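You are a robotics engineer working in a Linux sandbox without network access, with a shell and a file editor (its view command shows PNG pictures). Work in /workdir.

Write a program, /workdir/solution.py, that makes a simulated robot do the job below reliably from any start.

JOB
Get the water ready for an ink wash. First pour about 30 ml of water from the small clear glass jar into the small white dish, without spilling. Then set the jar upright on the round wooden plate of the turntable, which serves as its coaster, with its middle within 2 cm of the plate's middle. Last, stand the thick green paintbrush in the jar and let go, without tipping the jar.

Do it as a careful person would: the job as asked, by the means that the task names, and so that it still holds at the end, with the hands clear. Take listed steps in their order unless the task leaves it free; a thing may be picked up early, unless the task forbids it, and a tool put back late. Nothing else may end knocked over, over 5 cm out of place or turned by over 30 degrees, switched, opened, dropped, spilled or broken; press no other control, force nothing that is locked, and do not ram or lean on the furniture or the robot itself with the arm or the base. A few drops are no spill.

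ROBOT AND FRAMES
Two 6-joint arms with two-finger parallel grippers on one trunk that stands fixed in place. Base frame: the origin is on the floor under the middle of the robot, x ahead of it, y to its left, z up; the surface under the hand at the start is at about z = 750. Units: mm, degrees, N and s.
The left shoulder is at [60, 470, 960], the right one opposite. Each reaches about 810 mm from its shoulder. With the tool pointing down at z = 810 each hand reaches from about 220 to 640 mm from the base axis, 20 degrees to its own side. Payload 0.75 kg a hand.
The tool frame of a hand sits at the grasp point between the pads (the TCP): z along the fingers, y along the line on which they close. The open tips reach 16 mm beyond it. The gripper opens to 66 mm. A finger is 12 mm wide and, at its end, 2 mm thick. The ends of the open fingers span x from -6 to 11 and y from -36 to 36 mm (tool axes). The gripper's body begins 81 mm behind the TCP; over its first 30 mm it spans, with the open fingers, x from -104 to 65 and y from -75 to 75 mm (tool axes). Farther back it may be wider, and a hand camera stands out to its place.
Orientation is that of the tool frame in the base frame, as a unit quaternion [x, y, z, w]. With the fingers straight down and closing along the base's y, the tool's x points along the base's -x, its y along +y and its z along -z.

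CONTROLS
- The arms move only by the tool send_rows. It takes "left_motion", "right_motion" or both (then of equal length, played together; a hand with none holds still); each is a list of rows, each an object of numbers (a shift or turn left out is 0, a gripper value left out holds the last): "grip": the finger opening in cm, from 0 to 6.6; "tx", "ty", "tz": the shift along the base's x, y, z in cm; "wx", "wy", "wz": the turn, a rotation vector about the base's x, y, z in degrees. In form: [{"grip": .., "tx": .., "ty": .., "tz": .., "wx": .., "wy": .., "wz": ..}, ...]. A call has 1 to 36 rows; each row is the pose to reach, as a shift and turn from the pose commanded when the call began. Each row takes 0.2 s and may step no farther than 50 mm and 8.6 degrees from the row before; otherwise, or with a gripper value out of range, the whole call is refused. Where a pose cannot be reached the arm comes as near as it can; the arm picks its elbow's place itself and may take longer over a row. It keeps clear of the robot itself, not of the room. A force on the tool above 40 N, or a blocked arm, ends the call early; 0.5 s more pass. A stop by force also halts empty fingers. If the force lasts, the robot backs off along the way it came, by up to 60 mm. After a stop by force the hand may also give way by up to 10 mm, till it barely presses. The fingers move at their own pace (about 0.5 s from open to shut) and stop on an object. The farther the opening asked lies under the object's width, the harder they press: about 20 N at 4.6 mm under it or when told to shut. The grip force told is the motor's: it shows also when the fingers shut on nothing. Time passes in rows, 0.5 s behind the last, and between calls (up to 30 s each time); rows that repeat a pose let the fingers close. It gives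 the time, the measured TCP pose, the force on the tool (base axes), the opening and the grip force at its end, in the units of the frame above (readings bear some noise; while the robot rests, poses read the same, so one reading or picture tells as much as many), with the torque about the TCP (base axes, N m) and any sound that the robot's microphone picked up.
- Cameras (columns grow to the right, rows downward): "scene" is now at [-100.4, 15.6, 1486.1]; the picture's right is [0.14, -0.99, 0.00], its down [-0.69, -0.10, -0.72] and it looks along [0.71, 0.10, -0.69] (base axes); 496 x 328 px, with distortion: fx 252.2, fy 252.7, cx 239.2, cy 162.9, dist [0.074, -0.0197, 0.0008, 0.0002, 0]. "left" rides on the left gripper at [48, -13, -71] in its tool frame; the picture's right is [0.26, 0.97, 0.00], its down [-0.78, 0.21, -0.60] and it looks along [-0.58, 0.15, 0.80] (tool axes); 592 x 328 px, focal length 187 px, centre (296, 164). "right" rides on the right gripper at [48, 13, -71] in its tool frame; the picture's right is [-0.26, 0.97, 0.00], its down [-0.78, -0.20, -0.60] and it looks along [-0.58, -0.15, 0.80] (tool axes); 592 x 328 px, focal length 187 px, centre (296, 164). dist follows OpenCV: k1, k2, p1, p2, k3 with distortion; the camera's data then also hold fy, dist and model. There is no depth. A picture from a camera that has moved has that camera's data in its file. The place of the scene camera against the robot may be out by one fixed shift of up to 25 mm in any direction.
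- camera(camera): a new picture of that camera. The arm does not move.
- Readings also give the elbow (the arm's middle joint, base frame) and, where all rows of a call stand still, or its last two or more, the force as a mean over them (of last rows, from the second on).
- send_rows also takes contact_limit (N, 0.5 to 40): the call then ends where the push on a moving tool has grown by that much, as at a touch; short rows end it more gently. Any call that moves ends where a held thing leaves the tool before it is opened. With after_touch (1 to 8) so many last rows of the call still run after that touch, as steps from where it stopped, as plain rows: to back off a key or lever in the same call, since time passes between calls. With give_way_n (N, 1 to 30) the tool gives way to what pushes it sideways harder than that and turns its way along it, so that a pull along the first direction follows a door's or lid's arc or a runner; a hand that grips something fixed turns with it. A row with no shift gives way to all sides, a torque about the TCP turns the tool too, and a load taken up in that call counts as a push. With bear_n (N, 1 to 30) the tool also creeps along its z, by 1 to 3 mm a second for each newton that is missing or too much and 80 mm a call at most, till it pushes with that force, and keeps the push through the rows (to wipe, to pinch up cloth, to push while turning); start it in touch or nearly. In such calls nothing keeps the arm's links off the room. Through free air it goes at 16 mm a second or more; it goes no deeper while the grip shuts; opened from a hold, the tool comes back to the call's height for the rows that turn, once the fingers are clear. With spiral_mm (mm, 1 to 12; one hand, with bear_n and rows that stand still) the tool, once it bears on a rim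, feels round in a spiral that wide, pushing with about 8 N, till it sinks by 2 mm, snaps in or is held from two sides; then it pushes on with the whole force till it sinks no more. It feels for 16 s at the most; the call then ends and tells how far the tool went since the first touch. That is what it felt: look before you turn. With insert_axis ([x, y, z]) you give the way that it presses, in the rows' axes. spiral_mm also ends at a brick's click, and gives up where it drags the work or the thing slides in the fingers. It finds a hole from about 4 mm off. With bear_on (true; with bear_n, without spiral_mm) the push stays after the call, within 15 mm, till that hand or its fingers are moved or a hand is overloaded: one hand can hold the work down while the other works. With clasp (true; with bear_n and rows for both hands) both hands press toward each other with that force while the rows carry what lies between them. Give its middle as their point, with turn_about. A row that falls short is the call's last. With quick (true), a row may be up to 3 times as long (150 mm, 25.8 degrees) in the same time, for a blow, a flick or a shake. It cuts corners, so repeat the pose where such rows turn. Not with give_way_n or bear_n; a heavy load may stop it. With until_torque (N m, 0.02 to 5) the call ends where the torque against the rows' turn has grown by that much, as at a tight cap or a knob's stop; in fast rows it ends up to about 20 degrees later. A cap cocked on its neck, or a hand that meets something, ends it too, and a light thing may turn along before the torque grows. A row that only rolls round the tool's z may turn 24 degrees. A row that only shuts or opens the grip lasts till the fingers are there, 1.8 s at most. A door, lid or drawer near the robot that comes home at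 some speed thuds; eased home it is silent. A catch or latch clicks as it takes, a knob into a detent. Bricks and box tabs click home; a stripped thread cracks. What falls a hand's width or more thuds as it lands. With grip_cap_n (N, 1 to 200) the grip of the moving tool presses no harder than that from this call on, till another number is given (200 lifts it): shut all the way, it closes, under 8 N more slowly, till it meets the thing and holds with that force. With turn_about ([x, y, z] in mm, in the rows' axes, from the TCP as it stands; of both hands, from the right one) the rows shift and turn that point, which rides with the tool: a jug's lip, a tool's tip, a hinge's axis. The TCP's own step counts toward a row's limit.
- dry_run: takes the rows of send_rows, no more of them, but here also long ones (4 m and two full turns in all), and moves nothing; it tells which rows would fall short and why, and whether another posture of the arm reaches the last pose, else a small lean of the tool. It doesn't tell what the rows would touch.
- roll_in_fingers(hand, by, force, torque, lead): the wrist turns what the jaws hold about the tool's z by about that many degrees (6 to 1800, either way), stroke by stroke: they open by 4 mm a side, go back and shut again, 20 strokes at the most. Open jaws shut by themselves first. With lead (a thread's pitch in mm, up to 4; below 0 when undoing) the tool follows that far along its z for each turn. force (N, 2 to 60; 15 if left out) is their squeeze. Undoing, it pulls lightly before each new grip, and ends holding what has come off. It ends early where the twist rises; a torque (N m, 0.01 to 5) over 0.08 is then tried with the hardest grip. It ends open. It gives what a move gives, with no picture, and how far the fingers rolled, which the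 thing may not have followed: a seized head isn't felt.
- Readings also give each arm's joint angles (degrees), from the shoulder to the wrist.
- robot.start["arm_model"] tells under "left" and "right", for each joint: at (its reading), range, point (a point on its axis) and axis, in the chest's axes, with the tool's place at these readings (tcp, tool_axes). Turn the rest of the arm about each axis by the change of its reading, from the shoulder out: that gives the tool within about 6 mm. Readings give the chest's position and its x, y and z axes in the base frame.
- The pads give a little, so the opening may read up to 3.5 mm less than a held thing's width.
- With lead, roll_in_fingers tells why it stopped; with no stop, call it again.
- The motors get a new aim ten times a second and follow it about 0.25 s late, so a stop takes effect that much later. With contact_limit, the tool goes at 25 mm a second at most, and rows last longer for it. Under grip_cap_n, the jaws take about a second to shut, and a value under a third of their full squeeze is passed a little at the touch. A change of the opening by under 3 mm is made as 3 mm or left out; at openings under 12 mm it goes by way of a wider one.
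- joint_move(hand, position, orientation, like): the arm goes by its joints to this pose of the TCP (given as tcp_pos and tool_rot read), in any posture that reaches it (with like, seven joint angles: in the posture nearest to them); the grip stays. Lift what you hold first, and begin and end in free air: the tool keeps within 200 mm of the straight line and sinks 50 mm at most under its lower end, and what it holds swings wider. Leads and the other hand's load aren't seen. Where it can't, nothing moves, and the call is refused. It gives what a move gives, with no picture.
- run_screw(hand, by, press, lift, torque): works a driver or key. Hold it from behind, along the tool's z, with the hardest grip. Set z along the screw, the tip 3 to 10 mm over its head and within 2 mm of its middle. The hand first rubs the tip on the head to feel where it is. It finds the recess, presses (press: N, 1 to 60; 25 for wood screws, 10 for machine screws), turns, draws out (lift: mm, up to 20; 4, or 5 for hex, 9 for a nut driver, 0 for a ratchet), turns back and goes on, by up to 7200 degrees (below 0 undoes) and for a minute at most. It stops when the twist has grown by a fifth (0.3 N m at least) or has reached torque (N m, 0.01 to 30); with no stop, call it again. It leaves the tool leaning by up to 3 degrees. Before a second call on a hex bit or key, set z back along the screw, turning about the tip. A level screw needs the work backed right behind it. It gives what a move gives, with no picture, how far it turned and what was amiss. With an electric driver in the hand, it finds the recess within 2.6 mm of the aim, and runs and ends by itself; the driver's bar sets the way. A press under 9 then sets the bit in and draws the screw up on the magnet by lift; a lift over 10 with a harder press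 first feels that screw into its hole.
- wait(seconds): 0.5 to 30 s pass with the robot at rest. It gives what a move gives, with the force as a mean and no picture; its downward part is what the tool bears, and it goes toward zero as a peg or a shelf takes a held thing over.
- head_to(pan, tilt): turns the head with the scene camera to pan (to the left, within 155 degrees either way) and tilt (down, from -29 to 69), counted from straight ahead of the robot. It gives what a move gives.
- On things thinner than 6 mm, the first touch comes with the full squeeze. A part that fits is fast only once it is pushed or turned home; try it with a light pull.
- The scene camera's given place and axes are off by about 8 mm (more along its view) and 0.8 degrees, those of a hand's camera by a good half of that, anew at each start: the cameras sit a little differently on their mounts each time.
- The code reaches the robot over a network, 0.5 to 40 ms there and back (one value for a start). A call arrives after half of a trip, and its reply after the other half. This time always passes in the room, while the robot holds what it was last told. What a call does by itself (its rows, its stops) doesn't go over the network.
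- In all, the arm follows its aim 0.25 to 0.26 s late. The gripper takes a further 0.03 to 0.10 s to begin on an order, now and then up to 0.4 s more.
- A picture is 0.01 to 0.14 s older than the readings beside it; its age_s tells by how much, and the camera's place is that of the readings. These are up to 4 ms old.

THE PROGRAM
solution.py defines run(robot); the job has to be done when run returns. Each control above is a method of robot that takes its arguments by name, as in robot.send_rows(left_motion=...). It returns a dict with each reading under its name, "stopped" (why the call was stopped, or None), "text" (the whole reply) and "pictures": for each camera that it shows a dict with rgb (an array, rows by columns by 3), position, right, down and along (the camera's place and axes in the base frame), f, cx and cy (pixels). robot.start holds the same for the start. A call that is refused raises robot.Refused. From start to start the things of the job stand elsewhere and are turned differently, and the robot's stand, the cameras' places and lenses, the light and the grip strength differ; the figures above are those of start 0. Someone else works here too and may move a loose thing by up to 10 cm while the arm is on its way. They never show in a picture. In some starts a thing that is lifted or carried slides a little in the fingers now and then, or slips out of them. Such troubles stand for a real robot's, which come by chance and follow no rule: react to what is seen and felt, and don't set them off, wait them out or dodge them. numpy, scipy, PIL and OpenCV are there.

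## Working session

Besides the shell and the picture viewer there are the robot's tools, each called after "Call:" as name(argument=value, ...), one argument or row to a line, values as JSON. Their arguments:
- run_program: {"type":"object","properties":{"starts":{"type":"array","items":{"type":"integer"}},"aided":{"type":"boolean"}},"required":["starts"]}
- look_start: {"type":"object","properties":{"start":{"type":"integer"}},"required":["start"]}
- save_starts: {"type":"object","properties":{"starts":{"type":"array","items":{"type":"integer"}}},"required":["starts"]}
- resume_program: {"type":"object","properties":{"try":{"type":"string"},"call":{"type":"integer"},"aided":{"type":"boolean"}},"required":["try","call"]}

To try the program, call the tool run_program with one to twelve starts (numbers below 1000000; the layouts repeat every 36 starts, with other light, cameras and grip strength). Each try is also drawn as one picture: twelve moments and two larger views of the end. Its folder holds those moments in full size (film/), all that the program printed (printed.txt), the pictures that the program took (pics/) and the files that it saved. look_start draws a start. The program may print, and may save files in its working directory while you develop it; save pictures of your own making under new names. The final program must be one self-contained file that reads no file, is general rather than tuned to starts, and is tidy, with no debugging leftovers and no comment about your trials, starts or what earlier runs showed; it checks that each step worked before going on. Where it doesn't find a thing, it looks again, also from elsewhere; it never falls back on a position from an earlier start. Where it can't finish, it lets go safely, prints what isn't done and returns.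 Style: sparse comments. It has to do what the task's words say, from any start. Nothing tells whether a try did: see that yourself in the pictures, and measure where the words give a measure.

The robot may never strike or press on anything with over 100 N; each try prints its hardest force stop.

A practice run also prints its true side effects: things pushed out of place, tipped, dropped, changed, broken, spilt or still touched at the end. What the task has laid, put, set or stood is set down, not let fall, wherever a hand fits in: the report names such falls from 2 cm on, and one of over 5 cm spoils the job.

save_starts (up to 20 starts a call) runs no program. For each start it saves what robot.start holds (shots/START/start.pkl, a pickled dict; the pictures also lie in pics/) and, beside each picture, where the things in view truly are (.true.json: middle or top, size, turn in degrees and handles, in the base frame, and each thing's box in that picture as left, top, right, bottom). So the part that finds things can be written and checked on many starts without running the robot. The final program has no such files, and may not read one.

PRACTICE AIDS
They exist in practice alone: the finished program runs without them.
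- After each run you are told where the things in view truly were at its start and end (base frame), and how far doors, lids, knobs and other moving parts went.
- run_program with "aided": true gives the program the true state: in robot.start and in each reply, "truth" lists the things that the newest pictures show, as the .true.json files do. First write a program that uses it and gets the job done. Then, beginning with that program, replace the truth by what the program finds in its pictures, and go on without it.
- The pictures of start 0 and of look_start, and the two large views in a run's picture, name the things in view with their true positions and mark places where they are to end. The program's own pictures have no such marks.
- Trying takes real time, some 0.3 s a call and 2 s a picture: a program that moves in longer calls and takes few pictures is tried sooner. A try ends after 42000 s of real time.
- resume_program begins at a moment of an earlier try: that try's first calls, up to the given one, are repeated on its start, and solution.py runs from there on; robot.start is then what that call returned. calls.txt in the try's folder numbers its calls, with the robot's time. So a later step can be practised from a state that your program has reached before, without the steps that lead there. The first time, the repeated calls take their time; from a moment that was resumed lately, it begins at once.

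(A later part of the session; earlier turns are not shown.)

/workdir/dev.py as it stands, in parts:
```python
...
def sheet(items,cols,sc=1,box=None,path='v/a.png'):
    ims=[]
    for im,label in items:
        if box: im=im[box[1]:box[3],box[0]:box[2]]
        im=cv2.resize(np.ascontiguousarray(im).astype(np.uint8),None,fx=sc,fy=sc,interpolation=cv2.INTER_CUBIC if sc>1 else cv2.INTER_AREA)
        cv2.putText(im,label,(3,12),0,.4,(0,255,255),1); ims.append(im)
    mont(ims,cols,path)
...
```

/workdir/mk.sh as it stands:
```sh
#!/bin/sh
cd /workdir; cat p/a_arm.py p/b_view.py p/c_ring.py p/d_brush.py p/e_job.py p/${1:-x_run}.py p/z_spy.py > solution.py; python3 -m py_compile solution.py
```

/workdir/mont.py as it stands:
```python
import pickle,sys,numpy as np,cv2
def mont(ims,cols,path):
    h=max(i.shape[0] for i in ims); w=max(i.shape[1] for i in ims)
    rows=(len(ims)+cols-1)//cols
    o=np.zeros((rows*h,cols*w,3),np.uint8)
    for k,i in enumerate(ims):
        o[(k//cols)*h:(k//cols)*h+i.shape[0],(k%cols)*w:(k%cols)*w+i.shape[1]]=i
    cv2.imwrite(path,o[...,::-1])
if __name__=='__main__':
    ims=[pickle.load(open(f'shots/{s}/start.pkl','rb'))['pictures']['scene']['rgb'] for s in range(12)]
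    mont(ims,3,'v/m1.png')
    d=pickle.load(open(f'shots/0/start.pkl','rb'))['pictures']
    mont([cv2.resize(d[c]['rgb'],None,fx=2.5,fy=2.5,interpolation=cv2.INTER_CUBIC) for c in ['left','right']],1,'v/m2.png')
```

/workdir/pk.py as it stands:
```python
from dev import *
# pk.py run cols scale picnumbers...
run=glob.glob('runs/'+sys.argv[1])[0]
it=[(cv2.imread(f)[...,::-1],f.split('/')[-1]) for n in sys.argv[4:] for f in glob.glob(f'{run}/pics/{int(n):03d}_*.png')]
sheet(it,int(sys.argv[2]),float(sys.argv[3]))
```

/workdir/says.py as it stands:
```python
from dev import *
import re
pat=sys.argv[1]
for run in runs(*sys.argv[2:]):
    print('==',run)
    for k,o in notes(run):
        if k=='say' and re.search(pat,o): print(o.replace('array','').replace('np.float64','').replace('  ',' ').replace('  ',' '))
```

View /workdir/v/a.png

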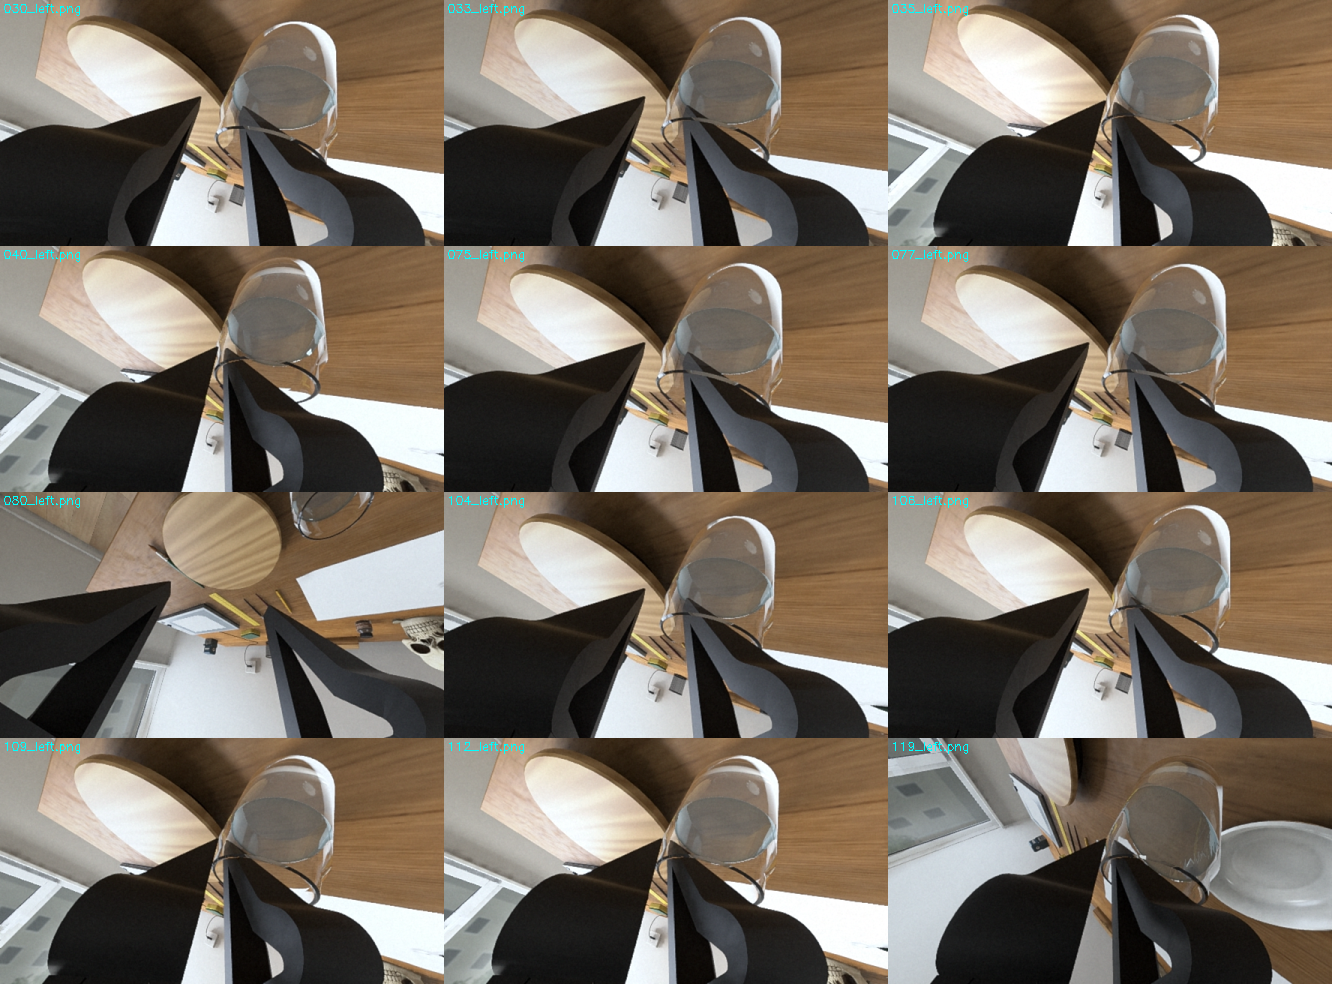

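```bash
cd /workdir && cat > t79.py <<'E'
from dev import *
import re
it=[]; it2=[]
for run in sorted(glob.glob(f'runs/{sys.argv[1]}_*')):
    P=sorted(glob.glob(run+'/pics/*.png'))[3:]
    i=[k for k,f in enumerate(P) if 'right' in f][0]
    s=run.split('start')[1]
    it.append((cv2.imread(P[i-1])[0:200,196:436,::-1],s+' dish'))
    L=[f for f in P if 'left' in f][-1]
    it.append((cv2.imread(L)[0:200,176:416,::-1],s+' end'))
sheet(it,6,1.0)
E
rm -f v/a.png; python3 t79.py 045
```

```text
(no output)
```

View /workdir/v/a.png

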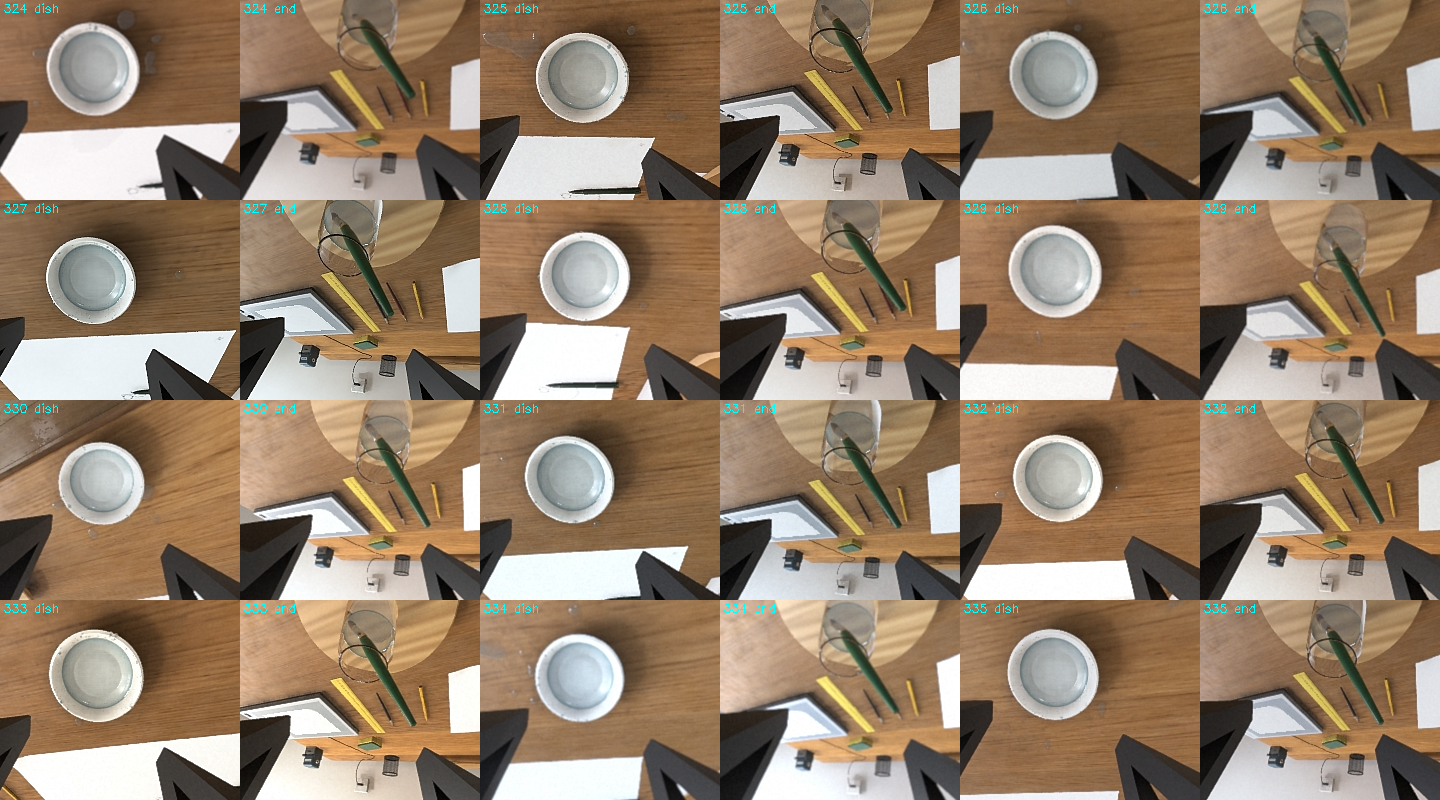

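Call:
run_program(
  starts=[336,337,338,339,340,341,342,343,344,345,346,347],
)

```text
start 336: the program ran to its end; ended at 299 s after 207 calls; force stops 0; side effects: none; picture: runs/046_start336/film.png
truly, at the start (base frame, mm): water jar middle [467.0, 70.0, 794.0], turned -104.0 degrees; mixing dish middle [372.0, 345.0, 765.0], turned 67.0 degrees; turntable top [420.0, -100.0, 795.0], turned -90.0 degrees; ink brush middle [420.0, -250.0, 756.0], turned -90.0 degrees; turntable plate middle [420.0, -100.0, 788.0], turned to -0.0 degrees (shut 0.0, open 360.0)
truly, at the end (base frame, mm): water jar middle [419.0, -98.0, 839.0], turned -111.0 degrees; mixing dish middle [372.0, 345.0, 765.0], turned 67.0 degrees; turntable top [420.0, -100.0, 795.0], turned -93.0 degrees; ink brush middle [422.0, -80.0, 880.0], turned -72.0 degrees; turntable plate middle [420.0, -100.0, 788.0], turned to -2.9 degrees (shut 0.0, open 360.0)
truly, parts that move: turntable plate turns from 0 (shut) to 360 (open) degrees: -0 at the start, -2.9 to 2.8 on the way, -2.9 at the end
The dish holds about 32 ml.

start 337: the program ran to its end; ended at 216 s after 145 calls; force stops 0; side effects: none; picture: runs/046_start337/film.png
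truly, at the start (base frame, mm): water jar middle [577.0, 110.0, 794.0], turned -26.0 degrees; mixing dish middle [401.0, 268.0, 765.0], turned 89.0 degrees; turntable top [470.0, -100.0, 795.0], turned -90.0 degrees; ink brush middle [470.0, -250.0, 756.0], turned -90.0 degrees; turntable plate middle [470.0, -100.0, 788.0], turned to -0.0 degrees (shut 0.0, open 360.0)
truly, at the end (base frame, mm): water jar middle [473.0, -98.0, 839.0], turned -54.0 degrees; mixing dish middle [401.0, 268.0, 765.0], turned 89.0 degrees; turntable top [470.0, -100.0, 795.0], turned -93.0 degrees; ink brush middle [481.0, -82.0, 880.0], turned -42.0 degrees
truly, parts that move: turntable plate turns from 0 (shut) to 360 (open) degrees: -0 at the start, -2.9 to 1.1 on the way, -2.9 at the end
The dish holds about 32 ml.

start 338: the program ran to its end; ended at 176 s after 116 calls; force stops 0; side effects: none; picture: runs/046_start338/film.png
truly, at the start (base frame, mm): water jar middle [411.0, 146.0, 794.0], turned -116.0 degrees; mixing dish middle [359.0, 347.0, 765.0], turned -19.0 degrees; turntable top [420.0, -50.0, 795.0], turned -90.0 degrees; ink brush middle [420.0, -200.0, 756.0], turned -90.0 degrees; turntable plate middle [420.0, -50.0, 788.0], turned to -0.0 degrees (shut 0.0, open 360.0); drawing sheet middle [750.0, 246.0, 750.0], its own corners [[602.0, 451.0, 750.0], [600.0, 41.0, 758.0], [898.0, 40.0, 754.0], [898.0, 460.0, 754.0]], 100% lying open; drawing pen middle [747.0, 376.0, 756.0], turned -173.0 degrees
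truly, at the end (base frame, mm): water jar middle [421.0, -50.0, 839.0], turned -129.0 degrees; mixing dish middle [359.0, 347.0, 765.0], turned -19.0 degrees; turntable top [420.0, -50.0, 795.0], turned -85.0 degrees; ink brush middle [420.0, -32.0, 880.0], turned -60.0 degrees
truly, parts that move: turntable plate turns from 0 (shut) to 360 (open) degrees: -0 at the start, -0 to 5.2 on the way, 5.2 at the end
The dish holds about 34 ml.

start 339: the program ran to its end; ended at 218 s after 148 calls; force stops 0; side effects: none; picture: runs/046_start339/film.png
truly, at the start (base frame, mm): water jar middle [402.0, 96.0, 794.0], turned -1.0 degrees; mixing dish middle [547.0, 302.0, 765.0], turned -78.0 degrees; turntable top [470.0, -150.0, 795.0], turned -90.0 degrees; ink brush middle [470.0, -300.0, 756.0], turned -90.0 degrees; turntable plate middle [470.0, -150.0, 788.0], turned to -0.0 degrees (shut 0.0, open 360.0)
truly, at the end (base frame, mm): water jar middle [470.0, -151.0, 839.0], turned -18.0 degrees; mixing dish middle [547.0, 302.0, 765.0], turned -78.0 degrees; turntable top [470.0, -150.0, 795.0], turned -93.0 degrees; ink brush middle [475.0, -133.0, 880.0], turned -81.0 degrees; turntable plate middle [470.0, -150.0, 788.0], turned to -2.5 degrees (shut 0.0, open 360.0)
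truly, parts that move: turntable plate turns from 0 (shut) to 360 (open) degrees: -0 at the start, -3.7 to 0.2 on the way, -2.5 at the end
The dish holds about 30 ml.

start 340: the program ran to its end; ended at 229 s after 150 calls; force stops 0; side effects: none; picture: runs/046_start340/film.png
truly, at the start (base frame, mm): water jar middle [559.0, 96.0, 794.0], turned 149.0 degrees; mixing dish middle [423.0, 292.0, 765.0], turned -47.0 degrees; turntable top [470.0, -100.0, 795.0], turned -90.0 degrees; ink brush middle [470.0, -250.0, 756.0], turned -90.0 degrees; turntable plate middle [470.0, -100.0, 788.0], turned to -0.0 degrees (shut 0.0, open 360.0)
truly, at the end (base frame, mm): water jar middle [473.0, -101.0, 839.0], turned 119.0 degrees; mixing dish middle [423.0, 292.0, 765.0], turned -47.0 degrees; turntable top [470.0, -100.0, 795.0], turned -90.0 degrees; ink brush middle [473.0, -82.0, 880.0], turned -73.0 degrees; turntable plate middle [470.0, -100.0, 788.0], turned to 0.3 degrees (shut 0.0, open 360.0)
truly, parts that move: turntable plate turns from 0 (shut) to 360 (open) degrees: -0 at the start, -0 to 1.5 on the way, 0.3 at the end
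The dish holds about 31 ml.

start 341: the program ran to its end; ended at 166 s after 109 calls; force stops 0; side effects: none; picture: runs/046_start341/film.png
truly, at the start (base frame, mm): water jar middle [377.0, 104.0, 794.0], turned -3.0 degrees; mixing dish middle [487.0, 263.0, 765.0], turned -43.0 degrees; turntable top [470.0, -50.0, 795.0], turned -90.0 degrees; ink brush middle [470.0, -200.0, 756.0], turned -90.0 degrees; turntable plate middle [470.0, -50.0, 788.0], turned to -0.0 degrees (shut 0.0, open 360.0)
truly, at the end (base frame, mm): water jar middle [466.0, -42.0, 839.0], turned -2.0 degrees; mixing dish middle [487.0, 263.0, 765.0], turned -43.0 degrees; turntable top [470.0, -50.0, 795.0], turned -90.0 degrees; ink brush middle [465.0, -23.0, 880.0], turned -66.0 degrees
truly, parts that move: turntable plate turns from 0 (shut) to 360 (open) degrees: -0 at the start, -0 to 0.1 on the way, 0 at the end
The dish holds about 29 ml.

start 342: the program ran to its end; ended at 208 s after 138 calls; force stops 0; side effects: none; picture: runs/046_start342/film.png
truly, at the start (base frame, mm): water jar middle [519.0, 156.0, 794.0], turned -64.0 degrees; mixing dish middle [534.0, 320.0, 765.0], turned 173.0 degrees; turntable top [520.0, -50.0, 795.0], turned -90.0 degrees; ink brush middle [520.0, -200.0, 756.0], turned -90.0 degrees; turntable plate middle [520.0, -50.0, 788.0], turned to -0.0 degrees (shut 0.0, open 360.0)
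truly, at the end (base frame, mm): water jar middle [515.0, -51.0, 839.0], turned -86.0 degrees; mixing dish middle [534.0, 321.0, 765.0], turned 172.0 degrees; turntable top [520.0, -50.0, 795.0], turned -92.0 degrees; ink brush middle [517.0, -32.0, 880.0], turned -69.0 degrees
truly, parts that move: turntable plate turns from 0 (shut) to 360 (open) degrees: -0 at the start, -2.6 to 1.2 on the way, -2.1 at the end
The dish holds about 31 ml.

start 343: the program ran to its end; ended at 333 s after 245 calls; force stops 1, the hardest at 40 N; side effects: none; picture: runs/046_start343/film.png
truly, at the start (base frame, mm): water jar middle [582.0, 249.0, 794.0], turned 117.0 degrees; mixing dish middle [545.0, 396.0, 765.0], turned 152.0 degrees; turntable top [520.0, -50.0, 795.0], turned -90.0 degrees; ink brush middle [520.0, -200.0, 756.0], turned -90.0 degrees; turntable plate middle [520.0, -50.0, 788.0], turned to -0.0 degrees (shut 0.0, open 360.0)
truly, at the end (base frame, mm): water jar middle [520.0, -47.0, 839.0], turned 85.0 degrees; mixing dish middle [545.0, 396.0, 765.0], turned 152.0 degrees; turntable top [520.0, -50.0, 795.0], turned -95.0 degrees; ink brush middle [525.0, -29.0, 880.0], turned -177.0 degrees
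truly, parts that move: turntable plate turns from 0 (shut) to 360 (open) degrees: -0 at the start, -6.7 to 0.8 on the way, -5.4 at the end
The dish holds about 30 ml.

start 344: the program ran to its end; ended at 252 s after 164 calls; force stops 0; side effects: none; picture: runs/046_start344/film.png
truly, at the start (base frame, mm): water jar middle [488.0, 59.0, 794.0], turned 81.0 degrees; mixing dish middle [525.0, 208.0, 765.0], turned -70.0 degrees; turntable top [470.0, -150.0, 795.0], turned -90.0 degrees; ink brush middle [470.0, -300.0, 756.0], turned -90.0 degrees; turntable plate middle [470.0, -150.0, 788.0], turned to -0.0 degrees (shut 0.0, open 360.0)
truly, at the end (base frame, mm): water jar middle [471.0, -150.0, 839.0], turned 64.0 degrees; mixing dish middle [525.0, 208.0, 765.0], turned -70.0 degrees; turntable top [470.0, -150.0, 795.0], turned -85.0 degrees; ink brush middle [476.0, -132.0, 880.0], turned -74.0 degrees; turntable plate middle [470.0, -150.0, 788.0], turned to 4.9 degrees (shut 0.0, open 360.0)
truly, parts that move: turntable plate turns from 0 (shut) to 360 (open) degrees: -0 at the start, -0 to 4.9 on the way, 4.9 at the end
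The dish holds about 32 ml.

start 345: the program ran to its end; ended at 212 s after 139 calls; force stops 0; side effects: none; picture: runs/046_start345/film.png
truly, at the start (base frame, mm): water jar middle [551.0, 87.0, 794.0], turned 38.0 degrees; mixing dish middle [551.0, 234.0, 765.0], turned -173.0 degrees; turntable top [470.0, -100.0, 795.0], turned -90.0 degrees; ink brush middle [470.0, -250.0, 756.0], turned -90.0 degrees; turntable plate middle [470.0, -100.0, 788.0], turned to -0.0 degrees (shut 0.0, open 360.0)
truly, at the end (base frame, mm): water jar middle [469.0, -100.0, 839.0], turned 16.0 degrees; mixing dish middle [551.0, 234.0, 765.0], turned -173.0 degrees; turntable top [470.0, -100.0, 795.0], turned -92.0 degrees; ink brush middle [473.0, -82.0, 880.0], turned -60.0 degrees
truly, parts that move: turntable plate turns from 0 (shut) to 360 (open) degrees: -0 at the start, -2.1 to 0.7 on the way, -2.1 at the end
The dish holds about 30 ml.

start 346: the program ran to its end; ended at 212 s after 145 calls; force stops 0; side effects: none; picture: runs/046_start346/film.png
truly, at the start (base frame, mm): water jar middle [444.0, 154.0, 794.0], turned 165.0 degrees; mixing dish middle [455.0, 290.0, 765.0], turned 9.0 degrees; turntable top [470.0, -150.0, 795.0], turned -90.0 degrees; ink brush middle [470.0, -300.0, 756.0], turned -90.0 degrees; turntable plate middle [470.0, -150.0, 788.0], turned to -0.0 degrees (shut 0.0, open 360.0)
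truly, at the end (base frame, mm): water jar middle [468.0, -146.0, 839.0], turned 137.0 degrees; mixing dish middle [455.0, 290.0, 765.0], turned 9.0 degrees; turntable top [470.0, -150.0, 795.0], turned -96.0 degrees; ink brush middle [472.0, -128.0, 880.0], turned -82.0 degrees; turntable plate middle [470.0, -150.0, 788.0], turned to -5.9 degrees (shut 0.0, open 360.0)
truly, parts that move: turntable plate turns from 0 (shut) to 360 (open) degrees: -0 at the start, -6.2 to 0.8 on the way, -5.9 at the end
The dish holds about 31 ml.

start 347: the program ran to its end; ended at 350 s after 250 calls; force stops 1, the hardest at 40 N; side effects: spilled 59 ml or g; something was spilt; picture: runs/046_start347/film.png
truly, at the start (base frame, mm): water jar middle [496.0, 102.0, 794.0], turned -28.0 degrees; mixing dish middle [550.0, 289.0, 765.0], turned -49.0 degrees; turntable top [520.0, -100.0, 795.0], turned -90.0 degrees; ink brush middle [520.0, -250.0, 756.0], turned -90.0 degrees; turntable plate middle [520.0, -100.0, 788.0], turned to -0.0 degrees (shut 0.0, open 360.0)
truly, at the end (base frame, mm): water jar middle [519.0, -99.0, 839.0], turned -63.0 degrees; mixing dish middle [551.0, 288.0, 765.0], turned -49.0 degrees; turntable top [520.0, -100.0, 795.0], turned -91.0 degrees; ink brush middle [524.0, -81.0, 880.0], turned -115.0 degrees
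truly, parts that move: turntable plate turns from 0 (shut) to 360 (open) degrees: -0 at the start, -2.6 to 0.7 on the way, -0.9 at the end
The dish holds about 33 ml.
```

View /workdir/runs/046_start347/film.png

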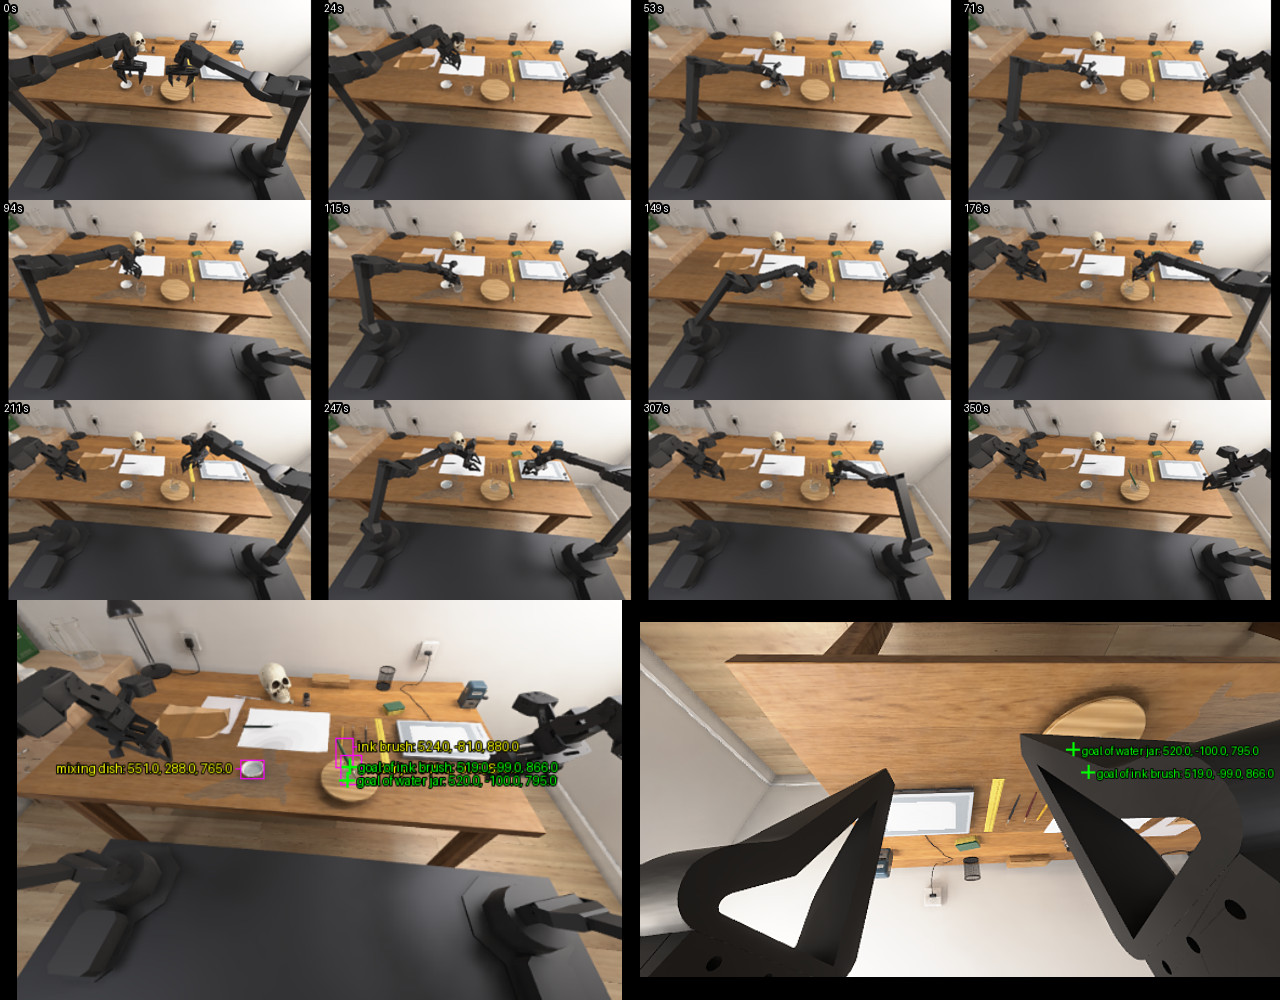

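```bash
cd /workdir && md5sum solution.py final_045.py; for s in 347 343; do ls runs/046_start$s/pics | grep png | sed 's/.png//;s/_left/L/;s/_right/R/' | tr '\n' ' '; echo; done; awk '{printf "%s:%s%s ", $1,$2,substr($4,1,1)}' runs/046_start347/calls.txt
```

```text
802e2dd7a428d9620922803f44cc16ba  solution.py
802e2dd7a428d9620922803f44cc16ba  final_045.py
000L 000R 000_scene 003L 006L 008L 011L 013L 016L 019L 021L 024L 026L 029L 031L 034L 039L 043L 048L 054L 065L 067L 070L 072L 074L 077L 079L 082L 084L 087L 089L 091L 094L 096L 099L 102L 105L 107L 109L 111L 115L 127L 129L 134R 136R 138R 141R 143R 145R 148R 150R 153R 155R 165R 167R 170R 172R 174R 176R 180R 197L 199L 201L 204L 206L 209R 211R 213R 219R 231L 233L 235L 237L 239L 243R 245R 247R 250R 264L 266L 270L 272L 280L 284R 
000L 000R 000_scene 003L 006L 008L 011L 013L 016L 018L 021L 023L 026L 028L 031L 034L 036L 039L 041L 044L 047L 050L 052L 054L 057L 059L 062L 074L 076L 081R 084R 086R 089R 091R 094R 096R 099R 102R 104R 117R 120R 122R 124R 127R 129R 132R 134R 137R 139R 151R 153R 155R 158R 160R 162R 166R 170R 190L 192L 195L 197L 199L 202R 204R 207R 210R 212R 237R 239R 241R 244R 246R 259L 261L 265L 267L 276L 279R 
1:2.5s 2:4.5s 3:4.5c 4:12.6s 5:12.6c 6:14.9s 7:15.0c 8:18.2s 9:18.3c 10:20.6s 11:20.6c 12:23.6s 13:23.6c 14:28.7s 15:28.7c 16:33.1s 17:33.1c 18:37.3s 19:37.3c 20:41.0s 21:41.0c 22:45.3s 23:45.3c 24:47.1s 25:47.1c 26:48.9s 27:49.8s 28:49.9c 29:53.0s 30:53.7s 31:54.4s 32:54.4c 33:56.2s 34:57.0s 35:57.7s 36:57.7c 37:60.5s 38:61.6s 39:62.6s 40:62.6c 41:64.4s 42:65.3s 43:66.3s 44:67.2s 45:67.2c 46:69.1s 47:70.2s 48:71.4s 49:72.5s 50:73.8s 51:75.9s 52:77.8s 53:80.2s 54:80.2c 55:81.8s 56:81.8c 57:84.7s 58:84.7c 59:86.9s 60:86.9c 61:89.3s 62:89.3c 63:93.8s 64:93.8c 65:98.3s 66:98.3c 67:102.4s 68:102.4c 69:105.6s 70:105.6c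 71:109.6s 72:109.6c 73:111.4s 74:111.4c 75:113.4s 76:113.5c 77:115.4s 78:115.5c 79:119.4s 80:119.4c 81:123.4s 82:123.5c 83:124.8s 84:129.5s 85:129.5c 86:133.6s 87:133.6c 88:136.4s 89:136.4c 90:138.3s 91:138.3c 92:139.7s 93:139.7c 94:141.2s 95:142.9s 96:142.9c 97:144.6s 98:145.7s 99:146.8s 100:147.9s 101:149.1s 102:150.2s 103:152.3s 104:154.5s 105:157.2s 106:157.2c 107:159.4s 108:159.4c 109:161.1s 110:163.2s 111:165.7s 112:165.7c 113:169.3s 114:169.3c 115:172.2s 116:172.2c 117:175.8s 118:175.8c 119:179.1s 120:179.1c 121:182.8s 122:182.8c 123:187.6s 124:187.6c 125:189.5s 126:189.5c 127:191.3s 128:192.0s 129:192.1c 130:193.9s 131:193.9c 132:195.5s 133:196.6s 134:197.8s 135:198.9s 136:200.0s 137:201.3s 138:203.4s 139:205.0s 140:205.0c 141:208.0s 142:208.0c 143:211.1s 144:211.1c 145:214.3s 146:214.3c 147:216.1s 148:216.1c 149:217.0s 150:217.0c 151:218.0s 152:219.3s 153:220.0s 154:220.0c 155:221.2s 156:222.3s 157:223.4s 158:224.5s 159:225.7s 160:226.8s 161:227.9s 162:229.6s 163:230.9s 164:233.3s 165:234.6s 166:236.5s 167:237.5s 168:240.8s 169:240.8c 170:243.3s 171:243.3c 172:245.2s 173:245.2c 174:247.5s 175:247.5c 176:250.6s 177:250.6c 178:254.2s 179:255.5s 180:255.5c 181:257.1s 182:257.1c 183:258.0s 184:258.1c 185:259.1s 186:260.4s 187:261.1s 188:261.9s 189:261.9c 190:262.8s 191:263.5s 192:264.6s 193:265.8s 194:267.5s 195:268.8s 196:270.1s 197:272.2s 198:273.8s 199:277.1s 200:277.1c 201:279.5s 202:279.5c 203:281.4s 204:281.4c 205:283.5s 206:283.5c 207:286.6s 208:286.6c 209:290.2s 210:291.8s 211:291.8c 212:293.3s 213:293.3c 214:294.2s 215:294.3c 216:295.2s 217:296.5s 218:296.5c 219:297.4s 220:298.6s 221:299.7s 222:300.8s 223:301.9s 224:303.1s 225:304.2s 226:305.9s 227:307.2s 228:311.8s 229:314.3s 230:317.6s 231:317.6c 232:320.0s 233:320.0c 234:321.6s 235:324.0s 236:324.0c 237:326.4s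 238:326.4c 239:327.4s 240:330.3s 241:331.6s 242:333.8s 243:334.5s 244:338.0s 245:340.3s 246:340.3c 247:343.7s 248:346.0s 249:346.1c 250:349.9s 
```

```bash
cd /workdir && rm -f v/a.png && python3 pk.py 046_start347 3 0.8 26 29 31 34 39 43 48 54 65 67 70 72
```

```text
(no output)
```

View /workdir/v/a.png

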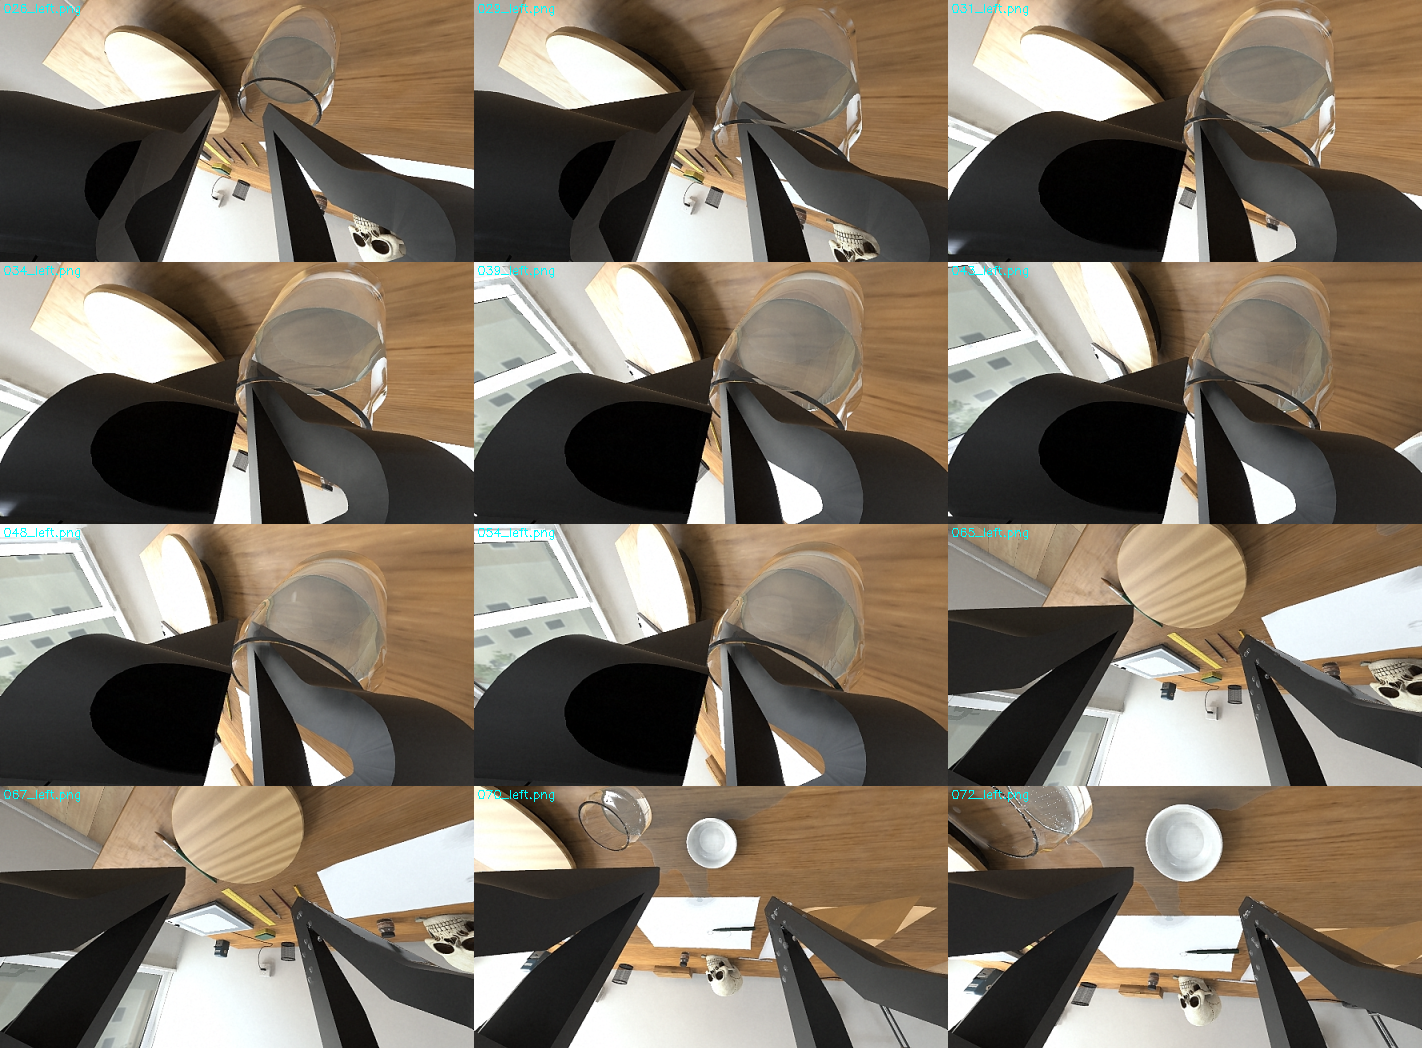

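```bash
cd /workdir && ./mk.sh
```

```text
(no output)
```

Call:
run_program(
  starts=[347,343,336,331],
  aided=true,
)

```text
start 347: the program ran to its end; ended at 255 s after 185 calls; force stops 0; side effects: none; picture: runs/047_start347/film.png
truly, at the start (base frame, mm): water jar middle [496.0, 102.0, 794.0], turned -28.0 degrees; mixing dish middle [550.0, 289.0, 765.0], turned -49.0 degrees; turntable top [520.0, -100.0, 795.0], turned -90.0 degrees; ink brush middle [520.0, -250.0, 756.0], turned -90.0 degrees; turntable plate middle [520.0, -100.0, 788.0], turned to -0.0 degrees (shut 0.0, open 360.0)
truly, at the end (base frame, mm): water jar middle [519.0, -101.0, 839.0], turned -63.0 degrees; mixing dish middle [550.0, 289.0, 765.0], turned -49.0 degrees; turntable top [520.0, -100.0, 795.0], turned -92.0 degrees; ink brush middle [529.0, -86.0, 880.0], turned -34.0 degrees
truly, parts that move: turntable plate turns from 0 (shut) to 360 (open) degrees: -0 at the start, -2 to 2.1 on the way, -1.8 at the end
recover 29 ['pour', 'take_jar', 'check_grip']
The dish holds about 26 ml.

start 343: the program ran to its end; ended at 262 s after 188 calls; force stops 0; side effects: spilled 5 ml or g; something was spilt; picture: runs/047_start343/film.png
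truly, at the start (base frame, mm): water jar middle [582.0, 249.0, 794.0], turned 117.0 degrees; mixing dish middle [545.0, 396.0, 765.0], turned 152.0 degrees; turntable top [520.0, -50.0, 795.0], turned -90.0 degrees; ink brush middle [520.0, -200.0, 756.0], turned -90.0 degrees; turntable plate middle [520.0, -50.0, 788.0], turned to -0.0 degrees (shut 0.0, open 360.0)
truly, at the end (base frame, mm): water jar middle [522.0, -46.0, 839.0], turned 83.0 degrees; mixing dish middle [545.0, 397.0, 765.0], turned 152.0 degrees; turntable top [520.0, -50.0, 795.0], turned -87.0 degrees; ink brush middle [529.0, -29.0, 880.0], turned -54.0 degrees
truly, parts that move: turntable plate turns from 0 (shut) to 360 (open) degrees: -0 at the start, -0 to 3.6 on the way, 2.8 at the end
The dish holds about 34 ml.

start 336: the program ran to its end; ended at 218 s after 152 calls; force stops 0; side effects: none; picture: runs/047_start336/film.png
truly, at the start (base frame, mm): water jar middle [467.0, 70.0, 794.0], turned -104.0 degrees; mixing dish middle [372.0, 345.0, 765.0], turned 67.0 degrees; turntable top [420.0, -100.0, 795.0], turned -90.0 degrees; ink brush middle [420.0, -250.0, 756.0], turned -90.0 degrees; turntable plate middle [420.0, -100.0, 788.0], turned to -0.0 degrees (shut 0.0, open 360.0)
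truly, at the end (base frame, mm): water jar middle [421.0, -99.0, 839.0], turned -114.0 degrees; mixing dish middle [372.0, 345.0, 765.0], turned 67.0 degrees; turntable top [420.0, -100.0, 795.0], turned -87.0 degrees; ink brush middle [427.0, -81.0, 880.0], turned -72.0 degrees; turntable plate middle [420.0, -100.0, 788.0], turned to 3.2 degrees (shut 0.0, open 360.0)
truly, parts that move: turntable plate turns from 0 (shut) to 360 (open) degrees: -0 at the start, -0.8 to 4.8 on the way, 3.2 at the end
The dish holds about 34 ml.

start 331: the program ran to its end; ended at 204 s after 144 calls; force stops 0; side effects: none; picture: runs/047_start331/film.png
truly, at the start (base frame, mm): water jar middle [518.0, 61.0, 794.0], turned 0.0 degrees; mixing dish middle [576.0, 248.0, 765.0], turned -97.0 degrees; turntable top [520.0, -100.0, 795.0], turned -90.0 degrees; ink brush middle [520.0, -250.0, 756.0], turned -90.0 degrees; turntable plate middle [520.0, -100.0, 788.0], turned to -0.0 degrees (shut 0.0, open 360.0)
truly, at the end (base frame, mm): water jar middle [524.0, -100.0, 839.0], turned -19.0 degrees; mixing dish middle [577.0, 251.0, 765.0], turned -98.0 degrees; turntable top [520.0, -100.0, 795.0], turned -98.0 degrees; ink brush middle [530.0, -83.0, 880.0], turned -58.0 degrees
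truly, parts that move: turntable plate turns from 0 (shut) to 360 (open) degrees: -0 at the start, -8.2 to 0.2 on the way, -8 at the end
The dish holds about 31 ml.
```

```bash
cd /workdir && cp final_045.py solution.py; python3 says.py 'held|leg|down|put|RECOVER|EARLY|GAUGE|slid|ready|tilt|\] in |water' 047_start347 | cut -c1-200
```

```text
== runs/047_start347
[17] water 39.05 0.80 [-0.4 0.1 0. ]
[19] water 38.96 0.74 [-0.3 0.9 0. ]
[21] water 39.63 0.69 [-0.8 1. 0. ]
[23] in 0.61 [-0.2 1.3 2.3] [-0.2 -0.5 0. ] -0.18 [ 0. 0.2 -0.1 1.8 -1. -1.1]
[25] held 0.40 [ -6.3 26.4 -11.2] axis [-26.9 -16.4 -47.8] tilt 1.57 w 5.50 wet 0.58 41.79 true [[495.0, 100.0, 795.0], 3]
[29] held 0.59 [-1.1 28.3 3. ] axis [-30. -8.7 -48.1] tilt 6.69 w 4.00 wet 0.59 38.93 true [[491.0, 90.0, 797.0], 6]
[29] slid too far
[29] RECOVER [' File "solution.py", line 791, in check_grip', ' raise Lost'] ['attempt', 'work', 'pour', 'take_jar', 'check_grip']
[33] held 0.57 [-0.1 28.6 4.9] axis [-29.1 -4.5 -49.1] tilt 4.21 w 3.80 wet 0.52 41.93 true [[494.0, 91.0, 805.0], 5]
[38] down [-3.1 -0.5 0.9] 5.33
[38] put [[490.0, 94.0, 794.0], 1]
[55] water 38.26 0.82 [-0.4 0.5 0. ]
[57] water 38.44 0.76 [ 0.2 -3. -0. ]
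[59] water 39.32 0.70 [-0.3 1.2 -0. ]
[61] in 0.64 [-1. 1.2 1.8] [ 0.8 -0.9 0. ] -0.22 [ 0. 0.2 -0.2 2.3 -0.9 -2. ]
[63] held 0.56 [ -5.6 27. -10.9] axis [-26.1 -14.8 -48.8] tilt 2.00 w 4.50 wet 0.61 42.32 true [[488.0, 92.0, 795.0], 2]
[66] held 0.49 [-5.3 26.8 -9.9] axis [-26. -15.5 -48.7] tilt 1.12 w 4.30 wet 0.54 41.66 true [[489.0, 94.0, 807.0], 2]
[67] leg [500.8 135.5 813. ] 11.00 [-1.4 0.2 1.3]
[68] held 0.57 [ -4.8 26.9 -10.1] axis [-28.2 -14.1 -47.8] tilt 2.47 w 4.30 wet 0.53 36.46 true [[499.0, 143.0, 807.0], 2]
[69] leg [513.3 184.7 777. ] 11.00 [-0.1 -0.5 1.5]
[70] held 0.49 [ -5.1 26.9 -10.2] axis [-27.8 -14.1 -48.1] tilt 0.42 w 4.30 wet 0.59 38.03 true [[515.0, 191.0, 808.0], 3]
[72] held 0.54 [ -5.3 27. -10.6] axis [-26.8 -15. -48.4] tilt 26.71 w 4.30 wet 0.58 39.40 true [[522.0, 215.0, 816.0], 25]
[74] held 0.42 [ -5.3 26.9 -10.3] axis [-26.8 -15. -48.4] tilt 43.59 w 4.30 wet 0 None true [[530.0, 221.0, 819.0], 42]
[74] tilt 43.59 42 jar-dish error [-1.3 0.4 -2.4] [ 9.3 -3.6 0. ]
[75] ready 47.58 46 brim 53.64 peak 63.76 depth 38.44 amount 30
[77] held 0.50 [ -5.6 26.9 -10.9] axis [-26.1 -15.9 -48.4] tilt 34.44 w 4.30 wet 0.47 42.45 true [[523.0, 219.0, 815.0], 34]
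[79] held 0.45 [ -5.7 27.3 -10. ] axis [-25.8 -14.7 -49. ] tilt 1.08 w 4.30 wet 0.53 48.20 true [[513.0, 193.0, 805.0], 1]
[79] EARLY 0.58 0.64 13.47 23.09
[80] leg [504.2 126.2 834.1] 11.00 [ 0.8 1.7 -1.3]
[81] held 0.52 [-5.3 27.3 -9.8] axis [-27. -14. -48.6] tilt 1.46 w 4.30 wet 0.61 44.95 true [[504.0, 135.0, 805.0], 2]
[82] leg [494.5 66.4 820.8] 11.00 [ 0.3 0.4 -2.7]
[83] held 0.52 [ -5.4 26.9 -10.7] axis [-26.5 -15.3 -48.4] tilt 1.35 w 4.30 wet 0.55 45.79 true [[497.0, 74.0, 804.0], 3]
[84] leg [472.5 49. 807.4] 11.00 [-0.3 0.8 -2.4]
[85] held 0.49 [ -5.4 27.1 -10.3] axis [-26.1 -14.9 -48.8] tilt 0.72 w 4.30 wet 0.54 47.08 true [[474.0, 56.0, 803.0], 1]
[87] leg [475. -53.4 794. ] 61.00 [-0.1 -0.2 -2. ]
[88] held 0.45 [ -5.4 27. -10.2] axis [-25.5 -15.1 -49. ] tilt 0.55 w 4.30 wet 0.54 47.77 true [[477.0, -46.0, 854.0], 2]
[94] down [ 2.8 -6.4 0.8] 6.86
[94] put [[481.0, -54.0, 840.0], 2]
[100] GAUGE 0.96 12.57 26.48
[110] water 44.56 0.80 [-0.4 1.1 0. ]
[112] water 44.89 0.85 [0.1 1.1 0. ]
[114] water 44.90 0.74 [ 0.2 0.9 -0. ]
[116] in 0.75 [ 1.1 -2.7 4.9] [-1.8 -1.9 0. ] -0.20 [ 0. 0.2 0.4 -0.3 1.5 -1.5]
[118] in 0.79 [1.3 0.6 2.5] [-0.9 -1. 0. ] -0.20 [ 0. 0.2 0.4 -0.3 1.5 -1.5]
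[120] held 0.43 [ -4.1 -27.2 -5.3] axis [-24.4 13.4 -50.1] tilt 1.82 w 4.60 wet 0.68 42.60 true [[480.0, -52.0, 839.0], 0]
[123] held 0.40 [ -4. -26.4 -6.9] axis [-23.3 13.8 -50.5] tilt 0.79 w 4.60 wet 0.60 45.52 true [[480.0, -54.0, 849.0], 0]
[124] leg [ 503.1 -101.2 794. ] 12.00 [-0.9 2.3 1.2]
[125] held 0.40 [ -3.7 -27. -5.6] axis [-25. 12.9 -49.9] tilt 2.02 w 4.60 wet 0.70 41.66 true [[506.0, -95.0, 853.0], 1]
[133] down [ 0.1 -0.1 -2. ] 7.08
[133] put [[518.0, -101.0, 840.0], 2]
[159] down [-0.7 -0.6 -7.3] 4.40
```

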